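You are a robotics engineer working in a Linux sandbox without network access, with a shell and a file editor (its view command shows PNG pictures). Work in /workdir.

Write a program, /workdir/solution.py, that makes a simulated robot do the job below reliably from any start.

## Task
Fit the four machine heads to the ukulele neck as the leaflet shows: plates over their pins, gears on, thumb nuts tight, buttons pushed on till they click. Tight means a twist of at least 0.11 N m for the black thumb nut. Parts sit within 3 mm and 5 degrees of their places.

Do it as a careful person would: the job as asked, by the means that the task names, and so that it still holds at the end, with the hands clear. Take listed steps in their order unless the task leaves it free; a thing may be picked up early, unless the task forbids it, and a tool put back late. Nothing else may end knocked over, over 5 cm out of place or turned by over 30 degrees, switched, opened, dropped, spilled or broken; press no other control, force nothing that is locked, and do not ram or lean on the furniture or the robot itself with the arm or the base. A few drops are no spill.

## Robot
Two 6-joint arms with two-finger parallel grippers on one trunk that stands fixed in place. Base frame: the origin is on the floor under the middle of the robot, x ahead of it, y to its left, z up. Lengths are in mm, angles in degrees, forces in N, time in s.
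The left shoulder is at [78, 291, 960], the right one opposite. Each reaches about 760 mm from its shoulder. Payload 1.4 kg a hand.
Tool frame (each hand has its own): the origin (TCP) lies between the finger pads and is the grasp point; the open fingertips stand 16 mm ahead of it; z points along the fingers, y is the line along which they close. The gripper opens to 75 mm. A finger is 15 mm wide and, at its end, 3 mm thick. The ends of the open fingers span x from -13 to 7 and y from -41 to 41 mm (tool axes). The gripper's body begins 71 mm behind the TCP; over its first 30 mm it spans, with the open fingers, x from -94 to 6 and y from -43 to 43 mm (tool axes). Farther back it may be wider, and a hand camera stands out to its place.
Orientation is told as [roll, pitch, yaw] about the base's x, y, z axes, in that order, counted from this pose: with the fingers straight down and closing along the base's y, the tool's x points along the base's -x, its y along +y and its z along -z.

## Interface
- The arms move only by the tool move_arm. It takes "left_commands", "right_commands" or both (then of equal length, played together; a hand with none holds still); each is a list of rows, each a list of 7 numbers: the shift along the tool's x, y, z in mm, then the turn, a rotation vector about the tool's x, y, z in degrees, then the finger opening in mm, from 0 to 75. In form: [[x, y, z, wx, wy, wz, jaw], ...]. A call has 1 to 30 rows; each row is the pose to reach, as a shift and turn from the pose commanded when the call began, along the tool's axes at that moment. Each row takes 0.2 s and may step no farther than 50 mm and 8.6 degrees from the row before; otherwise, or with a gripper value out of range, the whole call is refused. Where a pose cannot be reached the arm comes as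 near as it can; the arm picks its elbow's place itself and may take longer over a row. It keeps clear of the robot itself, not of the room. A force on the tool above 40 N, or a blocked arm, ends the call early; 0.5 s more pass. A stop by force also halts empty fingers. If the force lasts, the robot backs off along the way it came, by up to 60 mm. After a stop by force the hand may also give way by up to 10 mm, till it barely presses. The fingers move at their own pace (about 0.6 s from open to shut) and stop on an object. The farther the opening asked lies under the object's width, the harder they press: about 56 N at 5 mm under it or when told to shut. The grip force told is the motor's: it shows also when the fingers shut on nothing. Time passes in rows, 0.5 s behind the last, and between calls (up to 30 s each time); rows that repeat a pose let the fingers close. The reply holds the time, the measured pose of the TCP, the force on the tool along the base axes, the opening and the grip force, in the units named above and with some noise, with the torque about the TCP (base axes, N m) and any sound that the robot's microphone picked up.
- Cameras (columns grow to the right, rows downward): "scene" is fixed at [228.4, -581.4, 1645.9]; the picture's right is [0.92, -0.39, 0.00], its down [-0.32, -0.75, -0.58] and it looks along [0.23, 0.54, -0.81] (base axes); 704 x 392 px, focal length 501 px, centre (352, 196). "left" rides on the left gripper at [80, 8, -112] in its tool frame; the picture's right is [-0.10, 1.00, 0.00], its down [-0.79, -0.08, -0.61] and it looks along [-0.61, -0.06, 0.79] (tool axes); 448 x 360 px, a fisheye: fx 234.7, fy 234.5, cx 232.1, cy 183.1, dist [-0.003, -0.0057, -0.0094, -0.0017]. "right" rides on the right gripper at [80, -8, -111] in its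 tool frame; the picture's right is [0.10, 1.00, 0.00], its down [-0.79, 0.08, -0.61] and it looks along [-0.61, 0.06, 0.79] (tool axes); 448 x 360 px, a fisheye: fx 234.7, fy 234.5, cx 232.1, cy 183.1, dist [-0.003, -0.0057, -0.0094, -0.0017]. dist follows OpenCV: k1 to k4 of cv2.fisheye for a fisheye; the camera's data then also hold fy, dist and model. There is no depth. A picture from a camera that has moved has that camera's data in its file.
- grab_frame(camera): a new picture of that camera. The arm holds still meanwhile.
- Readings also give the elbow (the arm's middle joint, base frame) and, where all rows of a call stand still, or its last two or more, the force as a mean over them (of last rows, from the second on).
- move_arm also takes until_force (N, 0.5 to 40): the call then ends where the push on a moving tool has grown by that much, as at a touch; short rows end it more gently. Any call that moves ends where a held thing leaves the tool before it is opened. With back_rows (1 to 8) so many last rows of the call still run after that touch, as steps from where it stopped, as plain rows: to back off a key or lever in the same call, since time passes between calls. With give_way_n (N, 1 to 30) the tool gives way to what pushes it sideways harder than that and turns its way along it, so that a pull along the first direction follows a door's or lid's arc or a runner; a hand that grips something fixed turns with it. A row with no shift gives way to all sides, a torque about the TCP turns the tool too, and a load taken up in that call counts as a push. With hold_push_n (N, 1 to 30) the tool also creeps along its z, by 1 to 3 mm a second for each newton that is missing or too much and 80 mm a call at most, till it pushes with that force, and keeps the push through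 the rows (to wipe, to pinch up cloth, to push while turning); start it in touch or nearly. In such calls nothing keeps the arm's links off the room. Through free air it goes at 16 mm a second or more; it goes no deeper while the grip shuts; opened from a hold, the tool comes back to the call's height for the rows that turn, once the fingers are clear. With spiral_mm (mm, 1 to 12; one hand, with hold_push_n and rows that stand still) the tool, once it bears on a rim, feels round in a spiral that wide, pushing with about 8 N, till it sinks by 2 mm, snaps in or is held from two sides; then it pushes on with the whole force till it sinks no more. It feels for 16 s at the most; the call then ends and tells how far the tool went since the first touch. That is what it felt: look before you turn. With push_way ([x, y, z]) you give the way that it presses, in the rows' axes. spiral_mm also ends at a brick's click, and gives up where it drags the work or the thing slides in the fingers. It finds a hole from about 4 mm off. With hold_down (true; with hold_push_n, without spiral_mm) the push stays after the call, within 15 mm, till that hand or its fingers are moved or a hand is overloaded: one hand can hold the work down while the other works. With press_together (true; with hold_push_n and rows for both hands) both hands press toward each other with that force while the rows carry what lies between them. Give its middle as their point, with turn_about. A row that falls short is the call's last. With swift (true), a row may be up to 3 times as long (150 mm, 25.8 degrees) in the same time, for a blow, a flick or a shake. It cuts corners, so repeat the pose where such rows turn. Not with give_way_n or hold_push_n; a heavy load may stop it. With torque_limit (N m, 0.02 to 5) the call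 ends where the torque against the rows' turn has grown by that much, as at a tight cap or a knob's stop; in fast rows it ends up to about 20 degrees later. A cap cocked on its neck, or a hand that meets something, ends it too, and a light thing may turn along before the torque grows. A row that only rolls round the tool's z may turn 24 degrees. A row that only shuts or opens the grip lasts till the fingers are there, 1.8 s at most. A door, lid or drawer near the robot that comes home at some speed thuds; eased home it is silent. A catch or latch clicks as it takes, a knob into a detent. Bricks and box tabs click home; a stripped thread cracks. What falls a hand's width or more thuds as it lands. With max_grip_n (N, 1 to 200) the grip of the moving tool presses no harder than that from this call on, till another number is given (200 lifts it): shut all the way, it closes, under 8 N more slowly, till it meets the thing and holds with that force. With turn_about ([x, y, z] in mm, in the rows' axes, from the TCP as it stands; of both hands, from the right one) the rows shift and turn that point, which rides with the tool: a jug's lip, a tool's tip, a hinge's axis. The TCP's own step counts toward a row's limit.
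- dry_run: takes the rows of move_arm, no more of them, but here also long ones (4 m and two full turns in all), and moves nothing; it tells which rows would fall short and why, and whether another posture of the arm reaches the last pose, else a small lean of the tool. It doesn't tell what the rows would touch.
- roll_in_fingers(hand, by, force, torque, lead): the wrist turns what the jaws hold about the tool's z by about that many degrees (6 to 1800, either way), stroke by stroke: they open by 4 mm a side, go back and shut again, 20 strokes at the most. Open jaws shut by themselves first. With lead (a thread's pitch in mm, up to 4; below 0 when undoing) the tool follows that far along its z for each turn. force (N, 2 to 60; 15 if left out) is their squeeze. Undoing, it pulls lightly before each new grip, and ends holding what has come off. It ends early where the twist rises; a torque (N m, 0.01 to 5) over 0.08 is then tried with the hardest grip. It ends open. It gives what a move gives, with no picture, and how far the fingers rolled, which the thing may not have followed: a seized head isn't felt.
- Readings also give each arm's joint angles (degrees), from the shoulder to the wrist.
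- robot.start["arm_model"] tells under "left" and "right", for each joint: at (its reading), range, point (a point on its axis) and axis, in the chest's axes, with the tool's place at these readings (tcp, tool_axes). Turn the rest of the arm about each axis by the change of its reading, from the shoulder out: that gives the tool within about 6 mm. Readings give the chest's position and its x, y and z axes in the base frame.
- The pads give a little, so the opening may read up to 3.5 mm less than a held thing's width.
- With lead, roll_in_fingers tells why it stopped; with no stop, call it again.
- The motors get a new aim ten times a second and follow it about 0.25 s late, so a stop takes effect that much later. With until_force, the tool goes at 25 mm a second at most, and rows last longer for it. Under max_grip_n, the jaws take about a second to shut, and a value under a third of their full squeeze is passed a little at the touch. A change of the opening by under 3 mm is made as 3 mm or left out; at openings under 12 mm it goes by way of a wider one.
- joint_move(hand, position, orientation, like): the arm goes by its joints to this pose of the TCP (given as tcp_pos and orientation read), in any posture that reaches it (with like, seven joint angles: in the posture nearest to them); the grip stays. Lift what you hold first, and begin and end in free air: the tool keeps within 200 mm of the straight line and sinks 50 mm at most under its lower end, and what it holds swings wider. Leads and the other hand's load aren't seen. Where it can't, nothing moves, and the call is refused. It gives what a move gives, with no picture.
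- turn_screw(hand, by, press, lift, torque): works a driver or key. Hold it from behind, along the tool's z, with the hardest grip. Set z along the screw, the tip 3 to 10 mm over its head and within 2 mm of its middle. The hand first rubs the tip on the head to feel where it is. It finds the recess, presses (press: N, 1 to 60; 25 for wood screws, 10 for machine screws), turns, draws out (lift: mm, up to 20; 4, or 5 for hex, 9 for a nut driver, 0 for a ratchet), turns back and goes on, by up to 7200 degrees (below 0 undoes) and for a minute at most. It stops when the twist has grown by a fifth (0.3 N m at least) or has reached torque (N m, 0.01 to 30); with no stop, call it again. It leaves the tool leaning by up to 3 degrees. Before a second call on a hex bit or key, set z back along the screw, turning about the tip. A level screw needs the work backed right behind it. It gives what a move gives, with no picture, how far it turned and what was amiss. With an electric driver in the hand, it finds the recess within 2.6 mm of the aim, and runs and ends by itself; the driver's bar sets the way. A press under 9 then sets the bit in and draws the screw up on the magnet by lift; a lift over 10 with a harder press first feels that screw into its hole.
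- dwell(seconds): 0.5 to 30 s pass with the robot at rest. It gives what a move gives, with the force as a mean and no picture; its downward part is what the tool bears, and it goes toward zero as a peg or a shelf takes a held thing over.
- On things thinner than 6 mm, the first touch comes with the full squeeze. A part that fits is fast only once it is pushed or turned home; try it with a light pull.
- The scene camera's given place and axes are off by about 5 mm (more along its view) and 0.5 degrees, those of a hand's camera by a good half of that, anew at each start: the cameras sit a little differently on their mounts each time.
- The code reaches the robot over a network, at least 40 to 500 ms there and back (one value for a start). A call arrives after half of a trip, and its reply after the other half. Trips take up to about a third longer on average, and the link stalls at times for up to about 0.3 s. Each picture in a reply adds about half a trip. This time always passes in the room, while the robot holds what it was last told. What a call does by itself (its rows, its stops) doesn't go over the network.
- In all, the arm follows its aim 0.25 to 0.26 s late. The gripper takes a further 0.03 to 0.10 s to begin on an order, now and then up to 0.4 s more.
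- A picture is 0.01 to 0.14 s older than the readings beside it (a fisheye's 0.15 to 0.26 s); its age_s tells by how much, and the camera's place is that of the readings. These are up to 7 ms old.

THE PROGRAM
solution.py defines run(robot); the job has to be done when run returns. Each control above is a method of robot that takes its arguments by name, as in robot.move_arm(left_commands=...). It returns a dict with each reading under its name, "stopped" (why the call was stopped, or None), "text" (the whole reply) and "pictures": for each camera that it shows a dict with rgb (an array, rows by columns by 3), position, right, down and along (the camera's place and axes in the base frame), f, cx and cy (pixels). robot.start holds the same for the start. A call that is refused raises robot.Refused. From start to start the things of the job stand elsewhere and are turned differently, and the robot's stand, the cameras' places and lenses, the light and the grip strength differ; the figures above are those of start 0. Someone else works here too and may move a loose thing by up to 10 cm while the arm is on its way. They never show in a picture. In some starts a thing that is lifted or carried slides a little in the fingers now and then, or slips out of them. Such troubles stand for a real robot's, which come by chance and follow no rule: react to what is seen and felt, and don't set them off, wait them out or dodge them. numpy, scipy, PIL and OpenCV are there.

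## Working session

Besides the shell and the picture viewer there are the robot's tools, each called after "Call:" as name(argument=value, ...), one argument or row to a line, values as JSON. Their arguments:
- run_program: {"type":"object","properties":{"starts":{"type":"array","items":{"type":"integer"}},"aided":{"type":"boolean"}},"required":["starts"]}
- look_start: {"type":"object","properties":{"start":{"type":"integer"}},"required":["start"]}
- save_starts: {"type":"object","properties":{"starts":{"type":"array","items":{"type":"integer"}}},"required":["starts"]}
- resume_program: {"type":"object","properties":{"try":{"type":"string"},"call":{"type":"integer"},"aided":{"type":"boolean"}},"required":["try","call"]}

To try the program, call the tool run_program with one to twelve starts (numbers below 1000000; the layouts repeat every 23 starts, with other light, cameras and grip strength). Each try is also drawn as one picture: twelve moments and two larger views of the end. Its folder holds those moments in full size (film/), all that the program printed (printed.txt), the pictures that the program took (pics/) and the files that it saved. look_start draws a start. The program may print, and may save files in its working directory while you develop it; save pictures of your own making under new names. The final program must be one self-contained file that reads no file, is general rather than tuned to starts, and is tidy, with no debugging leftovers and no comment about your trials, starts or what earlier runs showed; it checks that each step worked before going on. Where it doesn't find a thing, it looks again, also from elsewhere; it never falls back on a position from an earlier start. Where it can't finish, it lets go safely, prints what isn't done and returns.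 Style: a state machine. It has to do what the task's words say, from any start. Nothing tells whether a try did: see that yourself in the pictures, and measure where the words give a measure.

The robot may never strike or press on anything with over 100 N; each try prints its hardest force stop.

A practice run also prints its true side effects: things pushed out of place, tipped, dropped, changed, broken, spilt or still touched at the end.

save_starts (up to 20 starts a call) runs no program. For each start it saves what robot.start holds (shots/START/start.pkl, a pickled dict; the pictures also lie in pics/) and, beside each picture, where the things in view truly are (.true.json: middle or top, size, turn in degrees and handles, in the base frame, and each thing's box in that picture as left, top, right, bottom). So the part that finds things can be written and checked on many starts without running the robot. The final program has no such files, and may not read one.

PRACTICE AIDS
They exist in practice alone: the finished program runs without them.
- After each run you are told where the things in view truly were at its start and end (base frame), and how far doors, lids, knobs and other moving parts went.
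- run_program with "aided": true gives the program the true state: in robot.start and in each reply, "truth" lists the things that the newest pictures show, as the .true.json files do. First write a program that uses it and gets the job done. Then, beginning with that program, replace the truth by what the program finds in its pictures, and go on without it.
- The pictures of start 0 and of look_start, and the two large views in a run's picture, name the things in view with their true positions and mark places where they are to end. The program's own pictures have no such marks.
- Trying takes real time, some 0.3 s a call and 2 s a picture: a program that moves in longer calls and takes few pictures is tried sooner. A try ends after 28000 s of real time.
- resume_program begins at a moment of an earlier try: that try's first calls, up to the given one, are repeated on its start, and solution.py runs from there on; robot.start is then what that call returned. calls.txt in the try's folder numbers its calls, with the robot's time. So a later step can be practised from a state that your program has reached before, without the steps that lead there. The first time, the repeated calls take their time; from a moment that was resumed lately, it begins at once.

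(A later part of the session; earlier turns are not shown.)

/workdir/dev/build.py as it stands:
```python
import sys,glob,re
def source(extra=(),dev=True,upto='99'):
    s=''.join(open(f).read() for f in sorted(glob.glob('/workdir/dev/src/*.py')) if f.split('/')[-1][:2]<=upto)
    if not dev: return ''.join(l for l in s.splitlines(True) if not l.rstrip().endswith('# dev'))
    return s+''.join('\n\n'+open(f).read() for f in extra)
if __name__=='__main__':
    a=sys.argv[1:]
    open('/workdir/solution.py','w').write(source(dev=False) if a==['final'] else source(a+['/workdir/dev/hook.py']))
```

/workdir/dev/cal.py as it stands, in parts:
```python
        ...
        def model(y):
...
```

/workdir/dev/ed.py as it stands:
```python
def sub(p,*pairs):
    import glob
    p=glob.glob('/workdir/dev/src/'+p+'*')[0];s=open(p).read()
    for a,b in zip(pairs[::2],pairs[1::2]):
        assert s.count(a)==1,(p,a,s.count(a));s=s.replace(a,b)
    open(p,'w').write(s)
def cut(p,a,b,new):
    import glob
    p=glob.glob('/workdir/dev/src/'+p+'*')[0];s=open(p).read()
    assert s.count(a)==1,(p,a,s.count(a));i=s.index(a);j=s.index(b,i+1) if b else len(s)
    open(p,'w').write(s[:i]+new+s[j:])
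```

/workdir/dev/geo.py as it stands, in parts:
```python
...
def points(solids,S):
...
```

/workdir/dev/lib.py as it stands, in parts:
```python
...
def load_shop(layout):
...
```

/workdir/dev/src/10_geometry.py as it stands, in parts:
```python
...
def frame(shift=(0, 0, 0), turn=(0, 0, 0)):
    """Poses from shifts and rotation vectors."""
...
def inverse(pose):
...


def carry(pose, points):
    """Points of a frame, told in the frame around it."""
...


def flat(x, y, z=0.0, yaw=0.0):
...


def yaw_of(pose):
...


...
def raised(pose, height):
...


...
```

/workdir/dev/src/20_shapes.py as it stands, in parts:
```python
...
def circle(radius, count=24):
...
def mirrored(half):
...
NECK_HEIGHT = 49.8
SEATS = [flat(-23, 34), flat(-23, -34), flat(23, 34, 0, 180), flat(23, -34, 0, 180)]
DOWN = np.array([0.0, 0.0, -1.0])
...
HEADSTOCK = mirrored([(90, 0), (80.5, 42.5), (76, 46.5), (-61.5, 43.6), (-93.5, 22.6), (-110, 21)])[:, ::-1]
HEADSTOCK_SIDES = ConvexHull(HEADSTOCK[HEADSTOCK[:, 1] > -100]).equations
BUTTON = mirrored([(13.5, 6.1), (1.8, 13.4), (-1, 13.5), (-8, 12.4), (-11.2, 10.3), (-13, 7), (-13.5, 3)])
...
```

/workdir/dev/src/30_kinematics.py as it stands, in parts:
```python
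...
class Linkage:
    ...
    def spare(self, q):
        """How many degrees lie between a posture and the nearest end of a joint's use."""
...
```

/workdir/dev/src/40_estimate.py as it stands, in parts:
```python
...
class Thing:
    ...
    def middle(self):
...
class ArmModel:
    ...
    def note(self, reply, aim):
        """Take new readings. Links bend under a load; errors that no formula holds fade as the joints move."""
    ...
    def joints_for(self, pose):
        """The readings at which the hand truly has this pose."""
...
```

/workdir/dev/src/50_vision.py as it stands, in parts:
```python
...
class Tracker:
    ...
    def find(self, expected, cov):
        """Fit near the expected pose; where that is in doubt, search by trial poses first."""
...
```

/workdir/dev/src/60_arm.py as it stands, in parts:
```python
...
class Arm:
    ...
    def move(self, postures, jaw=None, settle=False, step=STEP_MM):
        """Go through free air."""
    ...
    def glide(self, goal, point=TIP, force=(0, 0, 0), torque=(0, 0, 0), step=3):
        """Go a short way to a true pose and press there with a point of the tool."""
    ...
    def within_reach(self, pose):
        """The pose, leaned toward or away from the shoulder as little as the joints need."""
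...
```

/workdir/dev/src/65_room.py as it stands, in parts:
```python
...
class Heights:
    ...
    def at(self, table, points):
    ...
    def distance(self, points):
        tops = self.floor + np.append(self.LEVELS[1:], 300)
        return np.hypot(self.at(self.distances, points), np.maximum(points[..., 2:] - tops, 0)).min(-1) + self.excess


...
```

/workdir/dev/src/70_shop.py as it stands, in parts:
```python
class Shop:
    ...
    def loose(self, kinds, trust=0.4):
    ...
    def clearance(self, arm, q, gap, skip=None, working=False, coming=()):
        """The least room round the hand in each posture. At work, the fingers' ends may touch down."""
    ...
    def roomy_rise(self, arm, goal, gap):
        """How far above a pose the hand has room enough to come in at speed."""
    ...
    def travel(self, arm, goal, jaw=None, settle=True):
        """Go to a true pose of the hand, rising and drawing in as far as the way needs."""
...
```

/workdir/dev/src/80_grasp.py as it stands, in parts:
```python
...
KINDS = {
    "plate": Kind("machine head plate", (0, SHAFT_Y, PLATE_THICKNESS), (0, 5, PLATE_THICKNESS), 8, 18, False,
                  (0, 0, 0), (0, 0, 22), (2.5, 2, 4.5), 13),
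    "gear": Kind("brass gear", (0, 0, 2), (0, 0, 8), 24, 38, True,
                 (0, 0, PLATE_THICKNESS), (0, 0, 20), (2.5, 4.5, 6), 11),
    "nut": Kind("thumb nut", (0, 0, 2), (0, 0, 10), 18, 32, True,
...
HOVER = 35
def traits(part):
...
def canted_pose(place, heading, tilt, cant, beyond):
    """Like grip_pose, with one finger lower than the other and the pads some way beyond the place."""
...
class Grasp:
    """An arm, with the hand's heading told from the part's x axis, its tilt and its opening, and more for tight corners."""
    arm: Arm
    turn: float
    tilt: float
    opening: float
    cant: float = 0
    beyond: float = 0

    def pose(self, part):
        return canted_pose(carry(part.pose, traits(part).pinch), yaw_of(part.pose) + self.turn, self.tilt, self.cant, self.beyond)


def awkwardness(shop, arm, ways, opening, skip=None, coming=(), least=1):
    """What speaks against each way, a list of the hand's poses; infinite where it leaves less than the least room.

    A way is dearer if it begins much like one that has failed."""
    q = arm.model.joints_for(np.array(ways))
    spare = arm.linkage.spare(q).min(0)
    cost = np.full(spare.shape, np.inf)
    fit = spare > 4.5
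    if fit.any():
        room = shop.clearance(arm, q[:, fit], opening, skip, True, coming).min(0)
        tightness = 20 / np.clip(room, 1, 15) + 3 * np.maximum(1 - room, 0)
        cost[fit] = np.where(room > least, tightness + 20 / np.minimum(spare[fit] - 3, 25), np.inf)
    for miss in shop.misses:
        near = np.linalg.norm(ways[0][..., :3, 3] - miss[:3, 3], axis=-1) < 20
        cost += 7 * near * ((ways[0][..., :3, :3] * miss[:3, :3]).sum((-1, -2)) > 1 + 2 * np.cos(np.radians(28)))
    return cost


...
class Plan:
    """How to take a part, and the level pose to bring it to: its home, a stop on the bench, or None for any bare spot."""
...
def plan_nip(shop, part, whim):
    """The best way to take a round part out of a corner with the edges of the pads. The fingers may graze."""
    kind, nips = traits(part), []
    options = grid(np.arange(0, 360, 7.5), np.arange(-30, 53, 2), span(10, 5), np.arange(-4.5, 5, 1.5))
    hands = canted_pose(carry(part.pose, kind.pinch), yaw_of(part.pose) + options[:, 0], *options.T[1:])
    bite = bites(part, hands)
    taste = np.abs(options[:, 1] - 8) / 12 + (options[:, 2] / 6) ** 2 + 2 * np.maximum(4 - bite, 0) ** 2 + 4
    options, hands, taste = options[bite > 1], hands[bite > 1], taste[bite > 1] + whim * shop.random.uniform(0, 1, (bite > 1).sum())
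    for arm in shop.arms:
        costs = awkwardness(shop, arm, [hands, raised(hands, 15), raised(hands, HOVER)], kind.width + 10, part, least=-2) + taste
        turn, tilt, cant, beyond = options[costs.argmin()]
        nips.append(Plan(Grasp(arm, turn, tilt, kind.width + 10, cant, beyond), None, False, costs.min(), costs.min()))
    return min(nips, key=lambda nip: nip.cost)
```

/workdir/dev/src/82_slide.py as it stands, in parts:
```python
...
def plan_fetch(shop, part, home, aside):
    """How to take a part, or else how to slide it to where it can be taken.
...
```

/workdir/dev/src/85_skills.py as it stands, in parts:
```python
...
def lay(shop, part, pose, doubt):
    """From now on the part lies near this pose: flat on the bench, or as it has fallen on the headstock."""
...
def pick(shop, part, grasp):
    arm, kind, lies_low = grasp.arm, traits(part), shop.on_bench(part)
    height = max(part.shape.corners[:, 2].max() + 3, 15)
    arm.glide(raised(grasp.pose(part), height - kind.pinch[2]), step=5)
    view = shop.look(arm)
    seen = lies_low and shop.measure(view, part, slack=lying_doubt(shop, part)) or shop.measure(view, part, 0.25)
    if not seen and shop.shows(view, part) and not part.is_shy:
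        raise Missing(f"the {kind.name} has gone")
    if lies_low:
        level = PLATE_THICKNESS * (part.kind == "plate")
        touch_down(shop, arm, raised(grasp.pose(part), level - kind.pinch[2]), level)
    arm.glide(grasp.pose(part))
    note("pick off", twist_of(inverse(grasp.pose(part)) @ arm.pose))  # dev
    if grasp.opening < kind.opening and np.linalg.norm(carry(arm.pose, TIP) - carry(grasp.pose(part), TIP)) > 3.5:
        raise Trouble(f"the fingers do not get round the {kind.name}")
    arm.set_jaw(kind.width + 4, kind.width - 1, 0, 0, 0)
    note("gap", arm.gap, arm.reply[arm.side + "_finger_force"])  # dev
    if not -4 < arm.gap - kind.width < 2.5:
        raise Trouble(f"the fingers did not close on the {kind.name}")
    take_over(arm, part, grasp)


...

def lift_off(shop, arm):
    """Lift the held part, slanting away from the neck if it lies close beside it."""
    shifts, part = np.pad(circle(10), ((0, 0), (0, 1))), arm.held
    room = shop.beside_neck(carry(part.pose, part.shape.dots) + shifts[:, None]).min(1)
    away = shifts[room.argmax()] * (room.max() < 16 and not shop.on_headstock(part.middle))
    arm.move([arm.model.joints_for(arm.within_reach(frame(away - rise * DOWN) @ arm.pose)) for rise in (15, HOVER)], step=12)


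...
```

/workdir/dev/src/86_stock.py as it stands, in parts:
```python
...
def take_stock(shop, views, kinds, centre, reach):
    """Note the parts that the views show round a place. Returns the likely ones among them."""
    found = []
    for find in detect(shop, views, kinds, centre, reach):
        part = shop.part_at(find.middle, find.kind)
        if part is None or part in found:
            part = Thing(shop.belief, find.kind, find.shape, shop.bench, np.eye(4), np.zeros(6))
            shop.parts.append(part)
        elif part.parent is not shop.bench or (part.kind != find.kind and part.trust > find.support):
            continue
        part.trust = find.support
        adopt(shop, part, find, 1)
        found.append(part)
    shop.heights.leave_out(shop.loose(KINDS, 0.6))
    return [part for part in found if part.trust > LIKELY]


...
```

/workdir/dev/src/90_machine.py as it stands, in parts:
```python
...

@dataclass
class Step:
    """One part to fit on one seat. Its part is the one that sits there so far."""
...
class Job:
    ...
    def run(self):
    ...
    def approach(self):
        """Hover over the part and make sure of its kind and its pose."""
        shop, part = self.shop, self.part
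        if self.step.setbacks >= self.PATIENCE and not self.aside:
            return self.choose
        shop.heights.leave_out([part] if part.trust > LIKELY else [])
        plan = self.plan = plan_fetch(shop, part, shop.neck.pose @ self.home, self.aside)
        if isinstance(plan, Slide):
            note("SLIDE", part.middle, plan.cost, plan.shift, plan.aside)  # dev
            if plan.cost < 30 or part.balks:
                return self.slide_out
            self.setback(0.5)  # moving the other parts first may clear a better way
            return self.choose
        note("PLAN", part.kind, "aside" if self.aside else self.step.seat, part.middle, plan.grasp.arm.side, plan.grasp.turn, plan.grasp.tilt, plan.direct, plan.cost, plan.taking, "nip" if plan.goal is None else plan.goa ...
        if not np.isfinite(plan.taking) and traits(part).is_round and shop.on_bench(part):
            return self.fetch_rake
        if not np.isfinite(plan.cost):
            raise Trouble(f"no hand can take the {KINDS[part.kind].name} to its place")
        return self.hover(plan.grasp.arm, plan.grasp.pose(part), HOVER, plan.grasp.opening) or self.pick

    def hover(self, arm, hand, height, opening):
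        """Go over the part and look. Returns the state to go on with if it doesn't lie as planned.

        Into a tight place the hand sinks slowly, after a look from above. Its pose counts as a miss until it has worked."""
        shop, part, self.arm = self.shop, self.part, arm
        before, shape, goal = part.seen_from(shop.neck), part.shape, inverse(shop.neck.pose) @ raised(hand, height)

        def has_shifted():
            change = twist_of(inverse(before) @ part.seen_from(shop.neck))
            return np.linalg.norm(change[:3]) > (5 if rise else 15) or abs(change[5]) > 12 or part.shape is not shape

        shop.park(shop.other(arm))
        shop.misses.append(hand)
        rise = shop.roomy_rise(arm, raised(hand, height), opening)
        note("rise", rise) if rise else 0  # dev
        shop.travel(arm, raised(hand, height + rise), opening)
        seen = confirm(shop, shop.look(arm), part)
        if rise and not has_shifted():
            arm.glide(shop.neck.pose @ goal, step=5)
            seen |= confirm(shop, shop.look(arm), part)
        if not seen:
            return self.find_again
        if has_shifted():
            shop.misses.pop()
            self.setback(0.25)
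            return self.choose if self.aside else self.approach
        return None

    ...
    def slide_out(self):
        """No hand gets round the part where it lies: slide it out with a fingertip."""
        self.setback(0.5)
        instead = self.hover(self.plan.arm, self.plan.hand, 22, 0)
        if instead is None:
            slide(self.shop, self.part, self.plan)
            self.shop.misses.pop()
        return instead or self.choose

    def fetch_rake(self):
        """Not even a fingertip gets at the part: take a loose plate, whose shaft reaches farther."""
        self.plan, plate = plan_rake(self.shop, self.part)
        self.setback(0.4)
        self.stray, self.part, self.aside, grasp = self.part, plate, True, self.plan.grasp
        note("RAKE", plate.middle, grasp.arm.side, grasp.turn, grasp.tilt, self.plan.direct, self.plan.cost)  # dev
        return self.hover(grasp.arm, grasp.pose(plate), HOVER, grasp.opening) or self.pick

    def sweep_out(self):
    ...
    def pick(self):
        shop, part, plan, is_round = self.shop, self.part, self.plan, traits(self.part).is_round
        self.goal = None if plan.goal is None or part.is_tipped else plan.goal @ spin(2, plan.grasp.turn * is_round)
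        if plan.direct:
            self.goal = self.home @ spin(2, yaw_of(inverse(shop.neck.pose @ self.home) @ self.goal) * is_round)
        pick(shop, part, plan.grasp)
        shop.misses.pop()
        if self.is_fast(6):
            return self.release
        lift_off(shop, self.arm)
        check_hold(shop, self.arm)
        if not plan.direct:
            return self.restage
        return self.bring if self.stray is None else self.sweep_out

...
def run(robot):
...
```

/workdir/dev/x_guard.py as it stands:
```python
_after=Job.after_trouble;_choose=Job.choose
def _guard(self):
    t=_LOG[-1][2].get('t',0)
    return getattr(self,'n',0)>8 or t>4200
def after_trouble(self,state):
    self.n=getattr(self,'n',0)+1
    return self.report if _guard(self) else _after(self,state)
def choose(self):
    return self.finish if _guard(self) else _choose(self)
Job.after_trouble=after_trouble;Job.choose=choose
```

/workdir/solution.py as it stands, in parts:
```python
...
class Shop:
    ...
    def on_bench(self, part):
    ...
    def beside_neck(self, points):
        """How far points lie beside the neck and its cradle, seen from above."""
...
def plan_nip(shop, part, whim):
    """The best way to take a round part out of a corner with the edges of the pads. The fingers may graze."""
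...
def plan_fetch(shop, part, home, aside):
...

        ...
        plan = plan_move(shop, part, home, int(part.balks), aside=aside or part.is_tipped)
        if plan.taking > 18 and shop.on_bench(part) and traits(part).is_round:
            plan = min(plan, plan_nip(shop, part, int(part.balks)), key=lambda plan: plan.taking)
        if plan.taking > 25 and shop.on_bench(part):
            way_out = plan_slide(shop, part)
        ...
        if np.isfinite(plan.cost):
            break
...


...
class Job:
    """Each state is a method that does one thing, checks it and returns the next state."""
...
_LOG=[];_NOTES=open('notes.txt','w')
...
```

```bash
cd /workdir && grep -n "trust\|is_shy" dev/src/40_estimate.py && python3 - <<'E'
import sys;sys.path.insert(0,'dev')
from ed import *
sub('20','HEADSTOCK_SIDES = ConvexHull(HEADSTOCK[HEADSTOCK[:, 1] > -100]).equations',
 'HEADSTOCK_SIDES = ConvexHull(np.vstack([HEADSTOCK[HEADSTOCK[:, 1] > -100], mirrored([(-68, 44.5), (-106, 30)])[:, ::-1]])).equations')
sub('80','''@dataclass
class Grasp:''','''def backed(hand, rise, slanted):
    """The hand that much higher: straight up, or drawn back along its fingers."""
    along = hand[..., :3, 2] / hand[..., 2:3, 2]
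    return frame(rise * np.where(np.expand_dims(slanted, -1), along, -DOWN)) @ hand


@dataclass
class Grasp:''',
'''    beyond: float = 0

    def pose(self, part):
        return canted_pose(carry(part.pose, traits(part).pinch), yaw_of(part.pose) + self.turn, self.tilt, self.cant, self.beyond)
''','''    beyond: float = 0
    is_slanted: bool = False

    def pose(self, part, rise=0):
        """The hand on the part, or so much higher on its way there."""
        hand = canted_pose(carry(part.pose, traits(part).pinch), yaw_of(part.pose) + self.turn, self.tilt, self.cant, self.beyond)
        return backed(hand, rise, self.is_slanted)
''',
'''    """The best way to take a round part out of a corner with the edges of the pads. The fingers may graze."""''',
'''    """The best way to take a round part out of a corner with the edges of the pads. The fingers may graze.

    A hand that leans back comes in along its fingers, and so passes under an edge."""''',
'''    for arm in shop.arms:
        costs = awkwardness(shop, arm, [hands, raised(hands, 15), raised(hands, HOVER)], kind.width + 10, part, least=-2) + taste
        turn, tilt, cant, beyond = options[costs.argmin()]
        nips.append(Plan(Grasp(arm, turn, tilt, kind.width + 10, cant, beyond), None, False, costs.min(), costs.min()))''',
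'''    ways = [backed(hands, rise, options[:, 1] < 0) for rise in (0, 15, HOVER)]
    for arm in shop.arms:
        costs = awkwardness(shop, arm, ways + [raised(ways[-1], 18)], kind.width + 10, part, least=-2) + taste
        turn, tilt, cant, beyond = options[costs.argmin()]
        nips.append(Plan(Grasp(arm, turn, tilt, kind.width + 10, cant, beyond, tilt < 0), None, False, costs.min(), costs.min()))''',
'(options[:, 2] / 6) ** 2','(options[:, 2] / 5) ** 2')
sub('85','arm.glide(raised(grasp.pose(part), height - kind.pinch[2]), step=5)','arm.glide(grasp.pose(part, height - kind.pinch[2]), step=5)',
'''def lift_off(shop, arm):
    """Lift the held part, slanting away from the neck if it lies close beside it."""
    shifts, part = np.pad(circle(10), ((0, 0), (0, 1))), arm.held
''','''def lift_off(shop, grasp):
    """Lift the held part the way the hand came, and away from the neck if it lies close beside it."""
    shifts, arm, part = np.pad(circle(10), ((0, 0), (0, 1))), grasp.arm, grasp.arm.held
''',
'''    arm.move([arm.model.joints_for(arm.within_reach(frame(away - rise * DOWN) @ arm.pose)) for rise in (15, HOVER)], step=12)''',
'''    hands = [arm.within_reach(frame(away) @ backed(arm.pose, rise, grasp.is_slanted)) for rise in (15, HOVER)]
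    arm.move(arm.model.joints_for(np.array(hands)), step=12)''')
sub('90','lift_off(shop, self.arm)','lift_off(shop, plan.grasp)',
'''        return self.hover(plan.grasp.arm, plan.grasp.pose(part), HOVER, plan.grasp.opening) or self.pick

    def hover(self, arm, hand, height, opening):''','''        return self.reach_for(plan.grasp)

    def reach_for(self, grasp):
        return self.hover(grasp.arm, grasp.pose(self.part), grasp.pose(self.part, HOVER), grasp.opening) or self.pick

    def hover(self, arm, hand, above, opening):''',
'inverse(shop.neck.pose) @ raised(hand, height)','inverse(shop.neck.pose) @ above',
'shop.roomy_rise(arm, raised(hand, height), opening)','shop.roomy_rise(arm, above, opening)',
'shop.travel(arm, raised(hand, height + rise), opening)','shop.travel(arm, raised(above, rise), opening)',
'self.hover(self.plan.arm, self.plan.hand, 22, 0)','self.hover(self.plan.arm, self.plan.hand, raised(self.plan.hand, 22), 0)',
'''        self.stray, self.part, self.aside, grasp = self.part, plate, True, self.plan.grasp
        note("RAKE", plate.middle, grasp.arm.side, grasp.turn, grasp.tilt, self.plan.direct, self.plan.cost)  # dev
        return self.hover(grasp.arm, grasp.pose(plate), HOVER, grasp.opening) or self.pick
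''','''        self.stray, self.part, self.aside = self.part, plate, True
        note("RAKE", plate.middle, self.plan.grasp.arm.side, self.plan.grasp.turn, self.plan.grasp.tilt, self.plan.direct, self.plan.cost)  # dev
        return self.reach_for(self.plan.grasp)
''')
sub('86','        part.trust = find.support\n','        part.trust = max(find.support, part.trust)\n')
E
grep -n "lift_off\|\.hover(" dev/src/*.py dev/x_*.py | grep -v "^dev/x_" 
```

```text
61:        self.trust, self.is_shy, self.balks = 1.0, False, 0
dev/src/85_skills.py:89:def lift_off(shop, grasp):
dev/src/90_machine.py:175:        return self.hover(grasp.arm, grasp.pose(self.part), grasp.pose(self.part, HOVER), grasp.opening) or self.pick
dev/src/90_machine.py:221:        instead = self.hover(self.plan.arm, self.plan.hand, raised(self.plan.hand, 22), 0)
dev/src/90_machine.py:250:        lift_off(shop, plan.grasp)
```

```bash
cd /workdir && sed -i 's/self.trust, self.is_shy, self.balks = 1.0, False, 0/self.trust, self.is_shy, self.balks = 0.0, False, 0/' dev/src/40_estimate.py && cat > dev/t36.py <<'E'
from lib import *
shop=load_shop(21)
nut=min(shop.loose(['nut']),key=lambda p:np.linalg.norm(p.middle[:2]-(489,-117)))
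home=shop.neck.pose@SEATS[0]@frame(KINDS['nut'].home)
for fitted in (set(),{('plate',s) for s in range(4)}):
  for xy in ((-50,-77),(-47,-80),(-44,-85),(-50,-30)):
    shop.fitted=fitted;lay(shop,nut,shop.neck.pose@flat(*xy,-NECK_HEIGHT),1);t=time.time()
    p=plan_fetch(shop,nut,home,True)
    if isinstance(p,Slide): print(len(fitted),xy,'slide',p.cost,p.shift,time.time()-t);continue
    g=p.grasp;print(len(fitted),xy,g.arm.side,g.turn,g.tilt,g.cant,g.beyond,g.is_slanted,round(p.cost,1),round(p.taking,1),'nip' if p.goal is None else '',round(time.time()-t),flush=True)
E
(timeout 550 python3 dev/mock.py 19 > /tmp/m19.txt 2>&1 &); timeout 550 python3 dev/t36.py; cat /tmp/m19.txt
```

```text
0 (-50, -77) right 15.0 45.0 0 0 False 26.4 10.7  3
0 (-47, -80) right 15.0 40.0 0.0 -4.5 False 16.3 16.3 nip 37
0 (-44, -85) right 22.5 50.0 0.0 -4.5 False 24.5 24.5 nip 37
0 (-50, -30) left 0.0 50.0 0.0 -4.5 False 25.8 25.8 nip 66
4 (-50, -77) left 202.5 -18.0 10.0 4.5 True 17.2 17.2 nip 41
4 (-47, -80) left 195.0 -28.0 5.0 4.5 True 22.4 22.4 nip 40
4 (-44, -85) right 22.5 50.0 0.0 -4.5 False 24.5 24.5 nip 40
4 (-50, -30) left 0.0 48.0 -10.0 -1.5 False 39.3 39.3 nip 70
LAYOUT 19
gearaside [ 508 -136] r10via:25/14 | rise 20 | plate0 [ 321 -401] r10:5/2 | plate1 [ 315 -259] r10:6/2 | plate2 [ 265 -325] r-10via:18/4 | plate2 [ 333 -279] r10:6/2 | plate3 [ 318 -182] r10via:16/3 | plate3 [ 333 -240] r10:6/2 | gear0 [409  86] l10:6/2 | gear1 [343 -44] r10:5/2 | gear2 [321 -90] r10:6/2 | gear3 [ 209 -157] r-30:13/6 | nut0 [302 106] r10:5/2 | S nut1 [512  90] l25:7/4 | S nut2 [338  24] r10:5/2 | S nut3 [ 367 -117] r35:11/7 | rise 30 | S button0 [353  77] r10:5/2 | button1 [271  22] r-10:9/4 | button2 [263 -98] l20via:17/3 | rise 40 | button2 [351  42] r20:6/3 | button3 [266 -34] l10via:22/11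 | rise 60 | button3 [309   0] r10:5/2 | All four machine heads are fitted.
sim 2107 cpu 52
```

```bash
cd /workdir && python3 - <<'E'
import sys;sys.path.insert(0,'dev')
from ed import *
sub('82','''        if plan.taking > 18 and shop.on_bench(part) and traits(part).is_round:
            plan = min(plan, plan_nip(shop, part, int(part.balks)), key=lambda plan: plan.taking)
''','''        if (plan.taking > 18 or shop.beside_neck(part.middle) < 20) and shop.on_bench(part) and traits(part).is_round:
            nip = plan_nip(shop, part, int(part.balks))
            plan = nip if nip.taking < plan.taking + 3 * (not plan.direct) else plan
''')
E
cat > dev/x_nut21.py <<'E'
_choose=Job.choose;_after=Job.after_trouble
def after_trouble(self,state):
    self.n=getattr(self,'n',0)+1
    return self.report if self.n>2 else _after(self,state)
def choose(self):
    shop=self.shop
    if _LOG[-1][2].get('t',0)>560: return self.finish
    parts=[p for p in shop.loose(['nut']) if shop.beside_neck(p.middle)<20]
    if not parts: return self.finish
    if int(abs(shop.robot.start['right_tcp_pos'][0]*10))%2:
        note('PLAN variant fitted');shop.fitted={('plate',s) for s in range(4)}
    self.part=parts[0];self.aside=True;self.step=self.steps['nut',0]
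    return self.approach
Job.choose=choose;Job.after_trouble=after_trouble
look_all_over=lambda *a:True
E
cp -r dev/src bak/src_039 && python3 dev/build.py dev/x_nut21.py && python3 -m py_compile solution.py
```

```text
(no output)
```

Call:
run_program(
  starts=[113,136,159,182],
  aided=true,
)

```text
start 113: the program ran to its end; ended at 407 s after 107 calls; force stops 0; side effects: none; picture: runs/039_start113/film.png
truly, at the start (base frame, mm): machine head middle [412.0, -129.0, 746.0], turned -84.0 degrees; brass gear middle [595.0, -116.0, 744.0], turned 84.0 degrees; machine head middle [436.0, -210.0, 746.0], turned -99.0 degrees; brass gear middle [551.0, 82.0, 744.0], turned 9.0 degrees; machine head middle [458.0, -282.0, 746.0], turned -101.0 degrees; brass gear middle [434.0, -1.0, 744.0], turned -155.0 degrees; machine head middle [421.0, -351.0, 746.0], turned -101.0 degrees; brass gear middle [326.0, -198.0, 744.0], turned 170.0 degrees; black thumb nut middle [495.0, -117.0, 745.0], turned 31.0 degrees; tuning button middle [456.0, 161.0, 744.0], turned -48.0 degrees; black thumb nut middle [498.0, -184.0, 745.0], turned 40.0 degrees; tuning button middle [446.0, -65.0, 744.0], turned -128.0 degrees; black thumb nut middle [651.0, 137.0, 745.0], turned -46.0 degrees; tuning button middle [387.0, -16.0, 744.0], turned -80.0 degrees; black thumb nut middle [433.0, 55.0, 745.0], turned -2.0 degrees; tuning button middle [335.0, -105.0, 744.0], turned -77.0 degrees
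truly, at the end (base frame, mm): machine head middle [412.0, -129.0, 746.0], turned -84.0 degrees; brass gear middle [595.0, -116.0, 744.0], turned 84.0 degrees; machine head middle [436.0, -210.0, 746.0], turned -99.0 degrees; brass gear middle [551.0, 82.0, 744.0], turned 9.0 degrees; machine head middle [458.0, -282.0, 746.0], turned -101.0 degrees; brass gear middle [434.0, -1.0, 744.0], turned -155.0 degrees; machine head middle [421.0, -351.0, 746.0], turned -101.0 degrees; brass gear middle [326.0, -198.0, 744.0], turned 170.0 degrees; black thumb nut middle [378.0, -70.0, 745.0], turned 52.0 degrees; tuning button middle [456.0, 161.0, 744.0], turned -48.0 degrees; black thumb nut middle [330.0, -9.0, 745.0], turned 84.0 degrees; tuning button middle [446.0, -65.0, 744.0], turned -128.0 degrees; black thumb nut middle [651.0, 137.0, 745.0], turned -46.0 degrees; tuning button middle [387.0, -16.0, 744.0], turned -80.0 degrees; black thumb nut middle [433.0, 55.0, 745.0], turned -2.0 degrees; tuning button middle [335.0, -105.0, 744.0], turned -77.0 degrees
Not done: machine head plate 1, machine head plate 2, machine head plate 3, machine head plate 4, brass gear 1, brass gear 2, brass gear 3, brass gear 4, thumb nut 1, thumb nut 2, thumb nut 3, thumb nut 4, tuning button 1, tuning button 2, tuning button 3, tuning button 4
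cpu 206

start 136: the program did not end by itself; ended at 184 s after 57 calls; force stops 0; side effects: none; picture: runs/039_start136/film.png
truly, at the start (base frame, mm): machine head middle [412.0, -129.0, 746.0], turned -84.0 degrees; brass gear middle [595.0, -116.0, 744.0], turned 84.0 degrees; machine head middle [436.0, -210.0, 746.0], turned -99.0 degrees; brass gear middle [551.0, 82.0, 744.0], turned 9.0 degrees; machine head middle [458.0, -282.0, 746.0], turned -101.0 degrees; brass gear middle [434.0, -1.0, 744.0], turned -155.0 degrees; machine head middle [421.0, -351.0, 746.0], turned -101.0 degrees; brass gear middle [326.0, -198.0, 744.0], turned 170.0 degrees; black thumb nut middle [495.0, -117.0, 745.0], turned 31.0 degrees; tuning button middle [456.0, 161.0, 744.0], turned -48.0 degrees; black thumb nut middle [498.0, -184.0, 745.0], turned 40.0 degrees; tuning button middle [446.0, -65.0, 744.0], turned -128.0 degrees; black thumb nut middle [651.0, 137.0, 745.0], turned -46.0 degrees; tuning button middle [387.0, -16.0, 744.0], turned -80.0 degrees; black thumb nut middle [433.0, 55.0, 745.0], turned -2.0 degrees; tuning button middle [335.0, -105.0, 744.0], turned -77.0 degrees
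truly, at the end (base frame, mm): machine head middle [412.0, -129.0, 746.0], turned -84.0 degrees; brass gear middle [595.0, -116.0, 744.0], turned 84.0 degrees; machine head middle [436.0, -210.0, 746.0], turned -99.0 degrees; brass gear middle [551.0, 82.0, 744.0], turned 9.0 degrees; machine head middle [458.0, -282.0, 746.0], turned -101.0 degrees; brass gear middle [434.0, -1.0, 744.0], turned -155.0 degrees; machine head middle [421.0, -351.0, 746.0], turned -101.0 degrees; brass gear middle [326.0, -198.0, 744.0], turned 170.0 degrees; black thumb nut middle [495.0, -117.0, 745.0], turned 31.0 degrees; tuning button middle [456.0, 161.0, 744.0], turned -48.0 degrees; black thumb nut middle [498.0, -184.0, 745.0], turned 40.0 degrees; tuning button middle [446.0, -65.0, 744.0], turned -128.0 degrees; black thumb nut middle [651.0, 137.0, 745.0], turned -46.0 degrees; tuning button middle [387.0, -16.0, 744.0], turned -80.0 degrees; black thumb nut middle [433.0, 55.0, 745.0], turned -2.0 degrees; tuning button middle [335.0, -105.0, 744.0], turned -77.0 degrees

start 159: the program ran to its end; ended at 293 s after 89 calls; force stops 0; side effects: none; picture: runs/039_start159/film.png
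truly, at the start (base frame, mm): machine head middle [412.0, -129.0, 746.0], turned -84.0 degrees; brass gear middle [595.0, -116.0, 744.0], turned 84.0 degrees; machine head middle [436.0, -210.0, 746.0], turned -99.0 degrees; brass gear middle [551.0, 82.0, 744.0], turned 9.0 degrees; machine head middle [458.0, -282.0, 746.0], turned -101.0 degrees; brass gear middle [434.0, -1.0, 744.0], turned -155.0 degrees; machine head middle [421.0, -351.0, 746.0], turned -101.0 degrees; brass gear middle [326.0, -198.0, 744.0], turned 170.0 degrees; black thumb nut middle [495.0, -117.0, 745.0], turned 31.0 degrees; tuning button middle [456.0, 161.0, 744.0], turned -48.0 degrees; black thumb nut middle [498.0, -184.0, 745.0], turned 40.0 degrees; tuning button middle [446.0, -65.0, 744.0], turned -128.0 degrees; black thumb nut middle [651.0, 137.0, 745.0], turned -46.0 degrees; tuning button middle [387.0, -16.0, 744.0], turned -80.0 degrees; black thumb nut middle [433.0, 55.0, 745.0], turned -2.0 degrees; tuning button middle [335.0, -105.0, 744.0], turned -77.0 degrees
truly, at the end (base frame, mm): machine head middle [412.0, -129.0, 746.0], turned -84.0 degrees; brass gear middle [595.0, -116.0, 744.0], turned 84.0 degrees; machine head middle [436.0, -210.0, 746.0], turned -99.0 degrees; brass gear middle [551.0, 82.0, 744.0], turned 9.0 degrees; machine head middle [458.0, -282.0, 746.0], turned -101.0 degrees; brass gear middle [434.0, -1.0, 744.0], turned -155.0 degrees; machine head middle [421.0, -351.0, 746.0], turned -101.0 degrees; brass gear middle [326.0, -198.0, 744.0], turned 170.0 degrees; black thumb nut middle [379.0, -67.0, 745.0], turned 51.0 degrees; tuning button middle [456.0, 161.0, 744.0], turned -48.0 degrees; black thumb nut middle [333.0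, -7.0, 745.0], turned 84.0 degrees; tuning button middle [446.0, -65.0, 744.0], turned -128.0 degrees; black thumb nut middle [651.0, 137.0, 745.0], turned -46.0 degrees; tuning button middle [387.0, -16.0, 744.0], turned -80.0 degrees; black thumb nut middle [433.0, 55.0, 745.0], turned -2.0 degrees; tuning button middle [335.0, -105.0, 744.0], turned -77.0 degrees
Not done: machine head plate 1, machine head plate 2, machine head plate 3, machine head plate 4, brass gear 1, brass gear 2, brass gear 3, brass gear 4, thumb nut 1, thumb nut 2, thumb nut 3, thumb nut 4, tuning button 1, tuning button 2, tuning button 3, tuning button 4
cpu 161

start 182: the program ran to its end; ended at 308 s after 92 calls; force stops 0; side effects: none; picture: runs/039_start182/film.png
truly, at the start (base frame, mm): machine head middle [412.0, -129.0, 746.0], turned -84.0 degrees; brass gear middle [595.0, -116.0, 744.0], turned 84.0 degrees; machine head middle [436.0, -210.0, 746.0], turned -99.0 degrees; brass gear middle [551.0, 82.0, 744.0], turned 9.0 degrees; machine head middle [458.0, -282.0, 746.0], turned -101.0 degrees; brass gear middle [434.0, -1.0, 744.0], turned -155.0 degrees; machine head middle [421.0, -351.0, 746.0], turned -101.0 degrees; brass gear middle [326.0, -198.0, 744.0], turned 170.0 degrees; black thumb nut middle [495.0, -117.0, 745.0], turned 31.0 degrees; tuning button middle [456.0, 161.0, 744.0], turned -48.0 degrees; black thumb nut middle [498.0, -184.0, 745.0], turned 40.0 degrees; tuning button middle [446.0, -65.0, 744.0], turned -128.0 degrees; black thumb nut middle [651.0, 137.0, 745.0], turned -46.0 degrees; tuning button middle [387.0, -16.0, 744.0], turned -80.0 degrees; black thumb nut middle [433.0, 55.0, 745.0], turned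 -2.0 degrees; tuning button middle [335.0, -105.0, 744.0], turned -77.0 degrees
truly, at the end (base frame, mm): machine head middle [412.0, -129.0, 746.0], turned -84.0 degrees; brass gear middle [595.0, -116.0, 744.0], turned 84.0 degrees; machine head middle [436.0, -210.0, 746.0], turned -99.0 degrees; machine head middle [458.0, -282.0, 746.0], turned -101.0 degrees; brass gear middle [434.0, -1.0, 744.0], turned -155.0 degrees; machine head middle [421.0, -351.0, 746.0], turned -101.0 degrees; brass gear middle [326.0, -198.0, 744.0], turned 170.0 degrees; black thumb nut middle [378.0, -68.0, 745.0], turned 54.0 degrees; tuning button middle [456.0, 161.0, 744.0], turned -48.0 degrees; black thumb nut middle [329.0, -10.0, 745.0], turned 84.0 degrees; tuning button middle [446.0, -65.0, 744.0], turned -128.0 degrees; black thumb nut middle [651.0, 137.0, 745.0], turned -46.0 degrees; tuning button middle [387.0, -16.0, 744.0], turned -80.0 degrees; black thumb nut middle [433.0, 55.0, 745.0], turned -2.0 degrees; tuning button middle [335.0, -105.0, 744.0], turned -77.0 degrees; fuse cap middle [402.0, 288.0, 749.0], turned -90.0 degrees
Not done: machine head plate 1, machine head plate 2, machine head plate 3, machine head plate 4, brass gear 1, brass gear 2, brass gear 3, brass gear 4, thumb nut 1, thumb nut 2, thumb nut 3, thumb nut 4, tuning button 1, tuning button 2, tuning button 3, tuning button 4
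cpu 158
```

```bash
cd /workdir; ls -la runs/039_start136 | head -20; tail -20 runs/039_start136/printed.txt; tail -5 runs/039_start136/notes.txt | cut -c1-250; tail -3 runs/039_start136/calls.txt | cut -c1-200; for r in 113 159 182; do echo == $r; grep "PLAN\|TROUBLE\|FOUND\|SLIDE\|RAKE\|excess\|rise\|touch\|pick off\|gap" runs/039_start$r/notes.txt | cut -c1-135; done; free -m
```

```text
total 1648
drwxr-xr-x   4 agent agent    4096 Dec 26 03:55 .
drwxr-xr-x 111 agent agent    4096 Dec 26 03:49 ..
-rw-r--r--   1 agent agent    1143 Jan  1  1970 calls.txt
drwxr-xr-x   2 agent agent    4096 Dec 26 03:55 film
-rw-r--r--   1 agent agent 1506310 Jan  1  1970 film.png
-rw-r--r--   1 agent agent    2747 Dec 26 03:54 notes.txt
drwxr-xr-x   2 agent agent    4096 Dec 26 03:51 pics
-rw-r--r--   1 agent agent       0 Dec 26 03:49 printed.txt
-rw-r--r--   1 agent agent  154346 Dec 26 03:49 solution.py
[57 t=184] leaflet [ 98.4 -74.  -49.8  -0.   -0.    0. ] 370.3888
[57 t=184] SURVEYED ('gear', 1.0, 319.0, -200.0) ('button', 1.0, 448.0, 163.0) ('button', 1.0, 439.0, -65.0) ('button', 1.0, 381.0, -17.0) ('button', 1.0, 329.0, -106.0) ('nut', 0.99, 642.0, 139.0) ('nut', 0.99, 492.0, -185.0) ('nut', 0.98, 489.0, -1
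[57 t=184] STATE choose
[57 t=184] PLAN variant fitted
[57 t=184] STATE approach
55 177.9 s grab_frame
56 183.6 s move_arm
57 184.0 s grab_frame
== 113
[57 t=170] PLAN variant fitted
[57 t=170] PLAN nut aside [ 488.38 -113.35  744.8 ] left 202.5 -12.0 False 15.98 15.98 nip 10.0 4.5
[58 t=205] rise 50
[73 t=254] FOUND ('nut', 1.0, 490.0, -113.0) ('nut', 1.0, 493.0, -180.0)
[73 t=254] PLAN variant fitted
[73 t=254] PLAN nut aside [ 493.27 -180.38  745.44] right 0.0 45.0 False 22.09 6.43 [321.    -9.   740.44] 0 0
[73 t=254] rise 30
[81 t=306] touch 0.11
[82 t=310] pick off [ 2.05  0.1  -0.08  0.12  0.18 -0.02]
[83 t=312] gap 16.7 52.7
[90 t=330] PLAN variant fitted
[90 t=330] PLAN nut aside [ 489.57 -112.88  747.16] right 15.0 48.0 False 18.84 18.84 nip 10.0 -1.5
[90 t=330] rise 40
[97 t=379] touch -0.34
[98 t=383] pick off [-0.29  0.52 -0.04  0.11 -0.13  0.1 ]
[99 t=385] gap 15.4 55.8
== 159
[55 t=147] PLAN nut aside [ 493.41 -185.23  743.06] right 0.0 45.0 False 22.15 6.43 [324.   -12.   738.06] 0 0
[55 t=147] rise 30
[63 t=199] touch 0.52
[64 t=203] pick off [ 2.01 -0.42 -0.07  0.1   0.22 -0.03]
[65 t=204] gap 16.6 52.2
[72 t=221] PLAN nut aside [ 490.34 -117.47  745.98] right 15.0 40.0 False 11.93 11.93 nip 0.0 -4.5
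[72 t=221] rise 30
[79 t=268] touch -0.42
[80 t=272] pick off [ 0.51  0.13  0.31  0.16  0.11 -0.06]
[81 t=274] gap 15.7 56.2
== 182
[58 t=161] PLAN nut aside [ 488.07 -116.59  744.  ] right 15.0 40.0 False 11.69 11.69 nip 0.0 -4.5
[58 t=161] rise 30
[66 t=212] touch 0.11
[67 t=216] pick off [-0.16  0.17 -0.13 -0.12 -0.08 -0.06]
[68 t=218] gap 15.6 55.9
[75 t=234] PLAN nut aside [ 491.5  -185.01  746.66] right 0.0 45.0 False 21.54 5.93 [321.    -9.   741.66] 0 0
[75 t=234] rise 30
[82 t=281] touch 0.87
[83 t=285] pick off [ 1.94 -0.5  -0.3   0.03  0.16 -0.15]
[84 t=287] gap 16.8 51.9
               total        used        free      shared  buff/cache   available
Mem:            3984         362        3618          13         229        3622
Swap:              0           0           0
```

```bash
cd /workdir && python3 - <<'E'
import sys;sys.path.insert(0,'dev')
from ed import *
sub('80','''    cost = np.full(spare.shape, np.inf)
    fit = spare > 4.5
    if fit.any():
        room = shop.clearance(arm, q[:, fit], opening, skip, True, coming).min(0)
        tightness = 20 / np.clip(room, 1, 15) + 3 * np.maximum(1 - room, 0)
        cost[fit] = np.where(room > least, tightness + 20 / np.minimum(spare[fit] - 3, 25), np.inf)
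''','''    room = np.where(spare > 4.5, 15.0, least)
    for postures in q:
        fit = room > least
        blocks = np.array_split(postures[fit], fit.sum() // 400 + 1)
        room[fit] = np.minimum(room[fit], np.concatenate([shop.clearance(arm, block, opening, skip, True, coming) for block in blocks]))
    tightness = 20 / np.maximum(room, 1) + 3 * np.maximum(1 - room, 0)
    cost = np.where(room > least, tightness + 20 / np.clip(spare - 3, 1, 25), np.inf)
''')
sub('65','''        tops = self.floor + np.append(self.LEVELS[1:], 300)
        return np.hypot(self.at(self.distances, points), np.maximum(points[..., 2:] - tops, 0)).min(-1) + self.excess
''','''        over = np.maximum(points[..., 2:] - self.floor - np.append(self.LEVELS[1:], 300), 0)
        return np.sqrt((self.at(self.distances, points) ** 2 + over ** 2).min(-1)) + self.excess
''')
E
python3 dev/t37.py; cat dev/replay.py
```

```text
loaded 112
move 23.709 132 2.9
plate 18.18 132 3.1
slide 40.721 136 19.1
rake 45.347 138 19.6
nip 11.391 387 16.6
from lib import *
import lib,glob
class End(BaseException): pass
class Replay:
    class Refused(Exception): pass
    def __init__(s,run,until=None):
        s.dir=glob.glob(f'/workdir/runs/{run}*')[0];s.start,s.log=pickle.load(open(s.dir+'/log.pkl','rb'));s.n=0;s.until=until or len(s.log)
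        s.files=sorted((f for f in glob.glob(s.dir+'/pics/*.png') if '/000_' not in f),key=lambda f:int(f.split('/')[-1].split('_')[0]));s.k=0
        assert len(s.files)==sum(l[0]=='grab_frame' for l in s.log),len(s.files)
    def __getattr__(s,name):
        def call(**k):
            if s.n>=s.until: raise End('end')
            nm,kw,r=s.log[s.n];s.n+=1
            if nm!=name: raise End(f'call {s.n}: {name} but was {nm}')
            if 'refused' in r: raise s.Refused(r['refused'])
            r=dict(r)
            if r.get('pictures'): r['pictures']={c:dict(p,rgb=cv2.imread(s.files[s.k])[...,::-1].copy()) for c,p in r['pictures'].items()};s.k+=1
            return r
        return call
def replay(run,body,until=None,verbose=False):
    "returns robot, traces; robot.shop is the Shop"
    r=Replay(run,until);T=[]
    def tr(tag,*a): T.append((r.n,tag,*a))
    lib.trace=tr
    lib.note=(lambda *a:print(r.n,*a)) if verbose else (lambda *a:None)
    init=Shop.__init__
    def keep(s,rob): r.shop=s;init(s,rob)
    Shop.__init__=keep
    try: body(r)
    except End as e: print('replay:',e,r.n)
    except Trouble as e: print('trouble',e,r.n)
    finally: Shop.__init__=init
    return r,T
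def script(path):
    exec(open(path).read(),lib.__dict__);return lib.run
```

```bash
cd /workdir && ls dev/src && wc -l dev/src/*.py && cat dev/build.py && ls bak | tail -5 && free -m
```

```text
00_head.py
10_geometry.py
20_shapes.py
30_kinematics.py
40_estimate.py
50_vision.py
60_arm.py
65_room.py
70_shop.py
73_parts.py
75_survey.py
80_grasp.py
82_slide.py
85_skills.py
86_stock.py
87_nut.py
88_button.py
90_machine.py
    18 dev/src/00_head.py
    91 dev/src/10_geometry.py
   166 dev/src/20_shapes.py
    69 dev/src/30_kinematics.py
   174 dev/src/40_estimate.py
   232 dev/src/50_vision.py
   142 dev/src/60_arm.py
   157 dev/src/65_room.py
   252 dev/src/70_shop.py
   140 dev/src/73_parts.py
   154 dev/src/75_survey.py
   227 dev/src/80_grasp.py
   241 dev/src/82_slide.py
   255 dev/src/85_skills.py
    93 dev/src/86_stock.py
   167 dev/src/87_nut.py
   118 dev/src/88_button.py
   380 dev/src/90_machine.py
  3076 total
import sys,glob,re
def source(extra=(),dev=True,upto='99'):
    s=''.join(open(f).read() for f in sorted(glob.glob('/workdir/dev/src/*.py')) if f.split('/')[-1][:2]<=upto)
    if not dev: return ''.join(l for l in s.splitlines(True) if not l.rstrip().endswith('# dev'))
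    return s+''.join('\n\n'+open(f).read() for f in extra)
if __name__=='__main__':
    a=sys.argv[1:]
    open('/workdir/solution.py','w').write(source(dev=False) if a==['final'] else source(a+['/workdir/dev/hook.py']))
src_038
src_039
src_1230
src_pre_nip
src_pre_slide
               total        used        free      shared  buff/cache   available
Mem:            3984         364        3526          13         319        3620
Swap:              0           0           0
```

```bash
cd /workdir && python3 dev/build.py dev/x_guard.py && ( /usr/bin/time -v python3 dev/mock.py 19 2>&1 | tail -30 | cut -c1-200 | grep -v "Page\|context\|Swaps\|Socket\|Signals\|Average\|File system" )
```

```text
bash: line 482: /usr/bin/time: No such file or directory
```

```bash
cd /workdir && cat > dev/peak.py <<'E'
import sys,subprocess,resource,time
t=time.time()
p=subprocess.run(sys.argv[1:],capture_output=True,text=True)
print((p.stdout+p.stderr)[-1500:])
print('peak MB',resource.getrusage(resource.RUSAGE_CHILDREN).ru_maxrss/1024,'time',time.time()-t)
E
python3 dev/peak.py python3 dev/mock.py 19 | cut -c1-200 | tail -15 & python3 dev/peak.py python3 dev/mock.py 21 | cut -c1-200 | tail -8; wait
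```

```text
LAYOUT 19
gearaside [ 508 -136] r10via:25/14 | rise 20 | plate0 [ 321 -401] r10:5/2 | plate1 [ 315 -259] r10:6/2 | plate2 [ 265 -325] r-10via:18/4 | plate2 [ 333 -279] r10:6/2 | plate3 [ 318 -182] r10via:16/3 |
sim 2107 cpu 41

peak MB 135.96875 time 41.208651542663574
LAYOUT 21
nutaside [ 487 -119] r45via:23/8 | rise 30 | SLIDE [ 588. -121.  742.] 29.0 [ 18. -68.   0.] [6. 0. 0.] | rise 30 | gearaside [ 606 -189] r20via:29/15 | plate0 [ 413 -354] r20:7/3 | plate1 [ 404 -134]
sim 2202 cpu 103

peak MB 388.92578125 time 103.3207995891571
```

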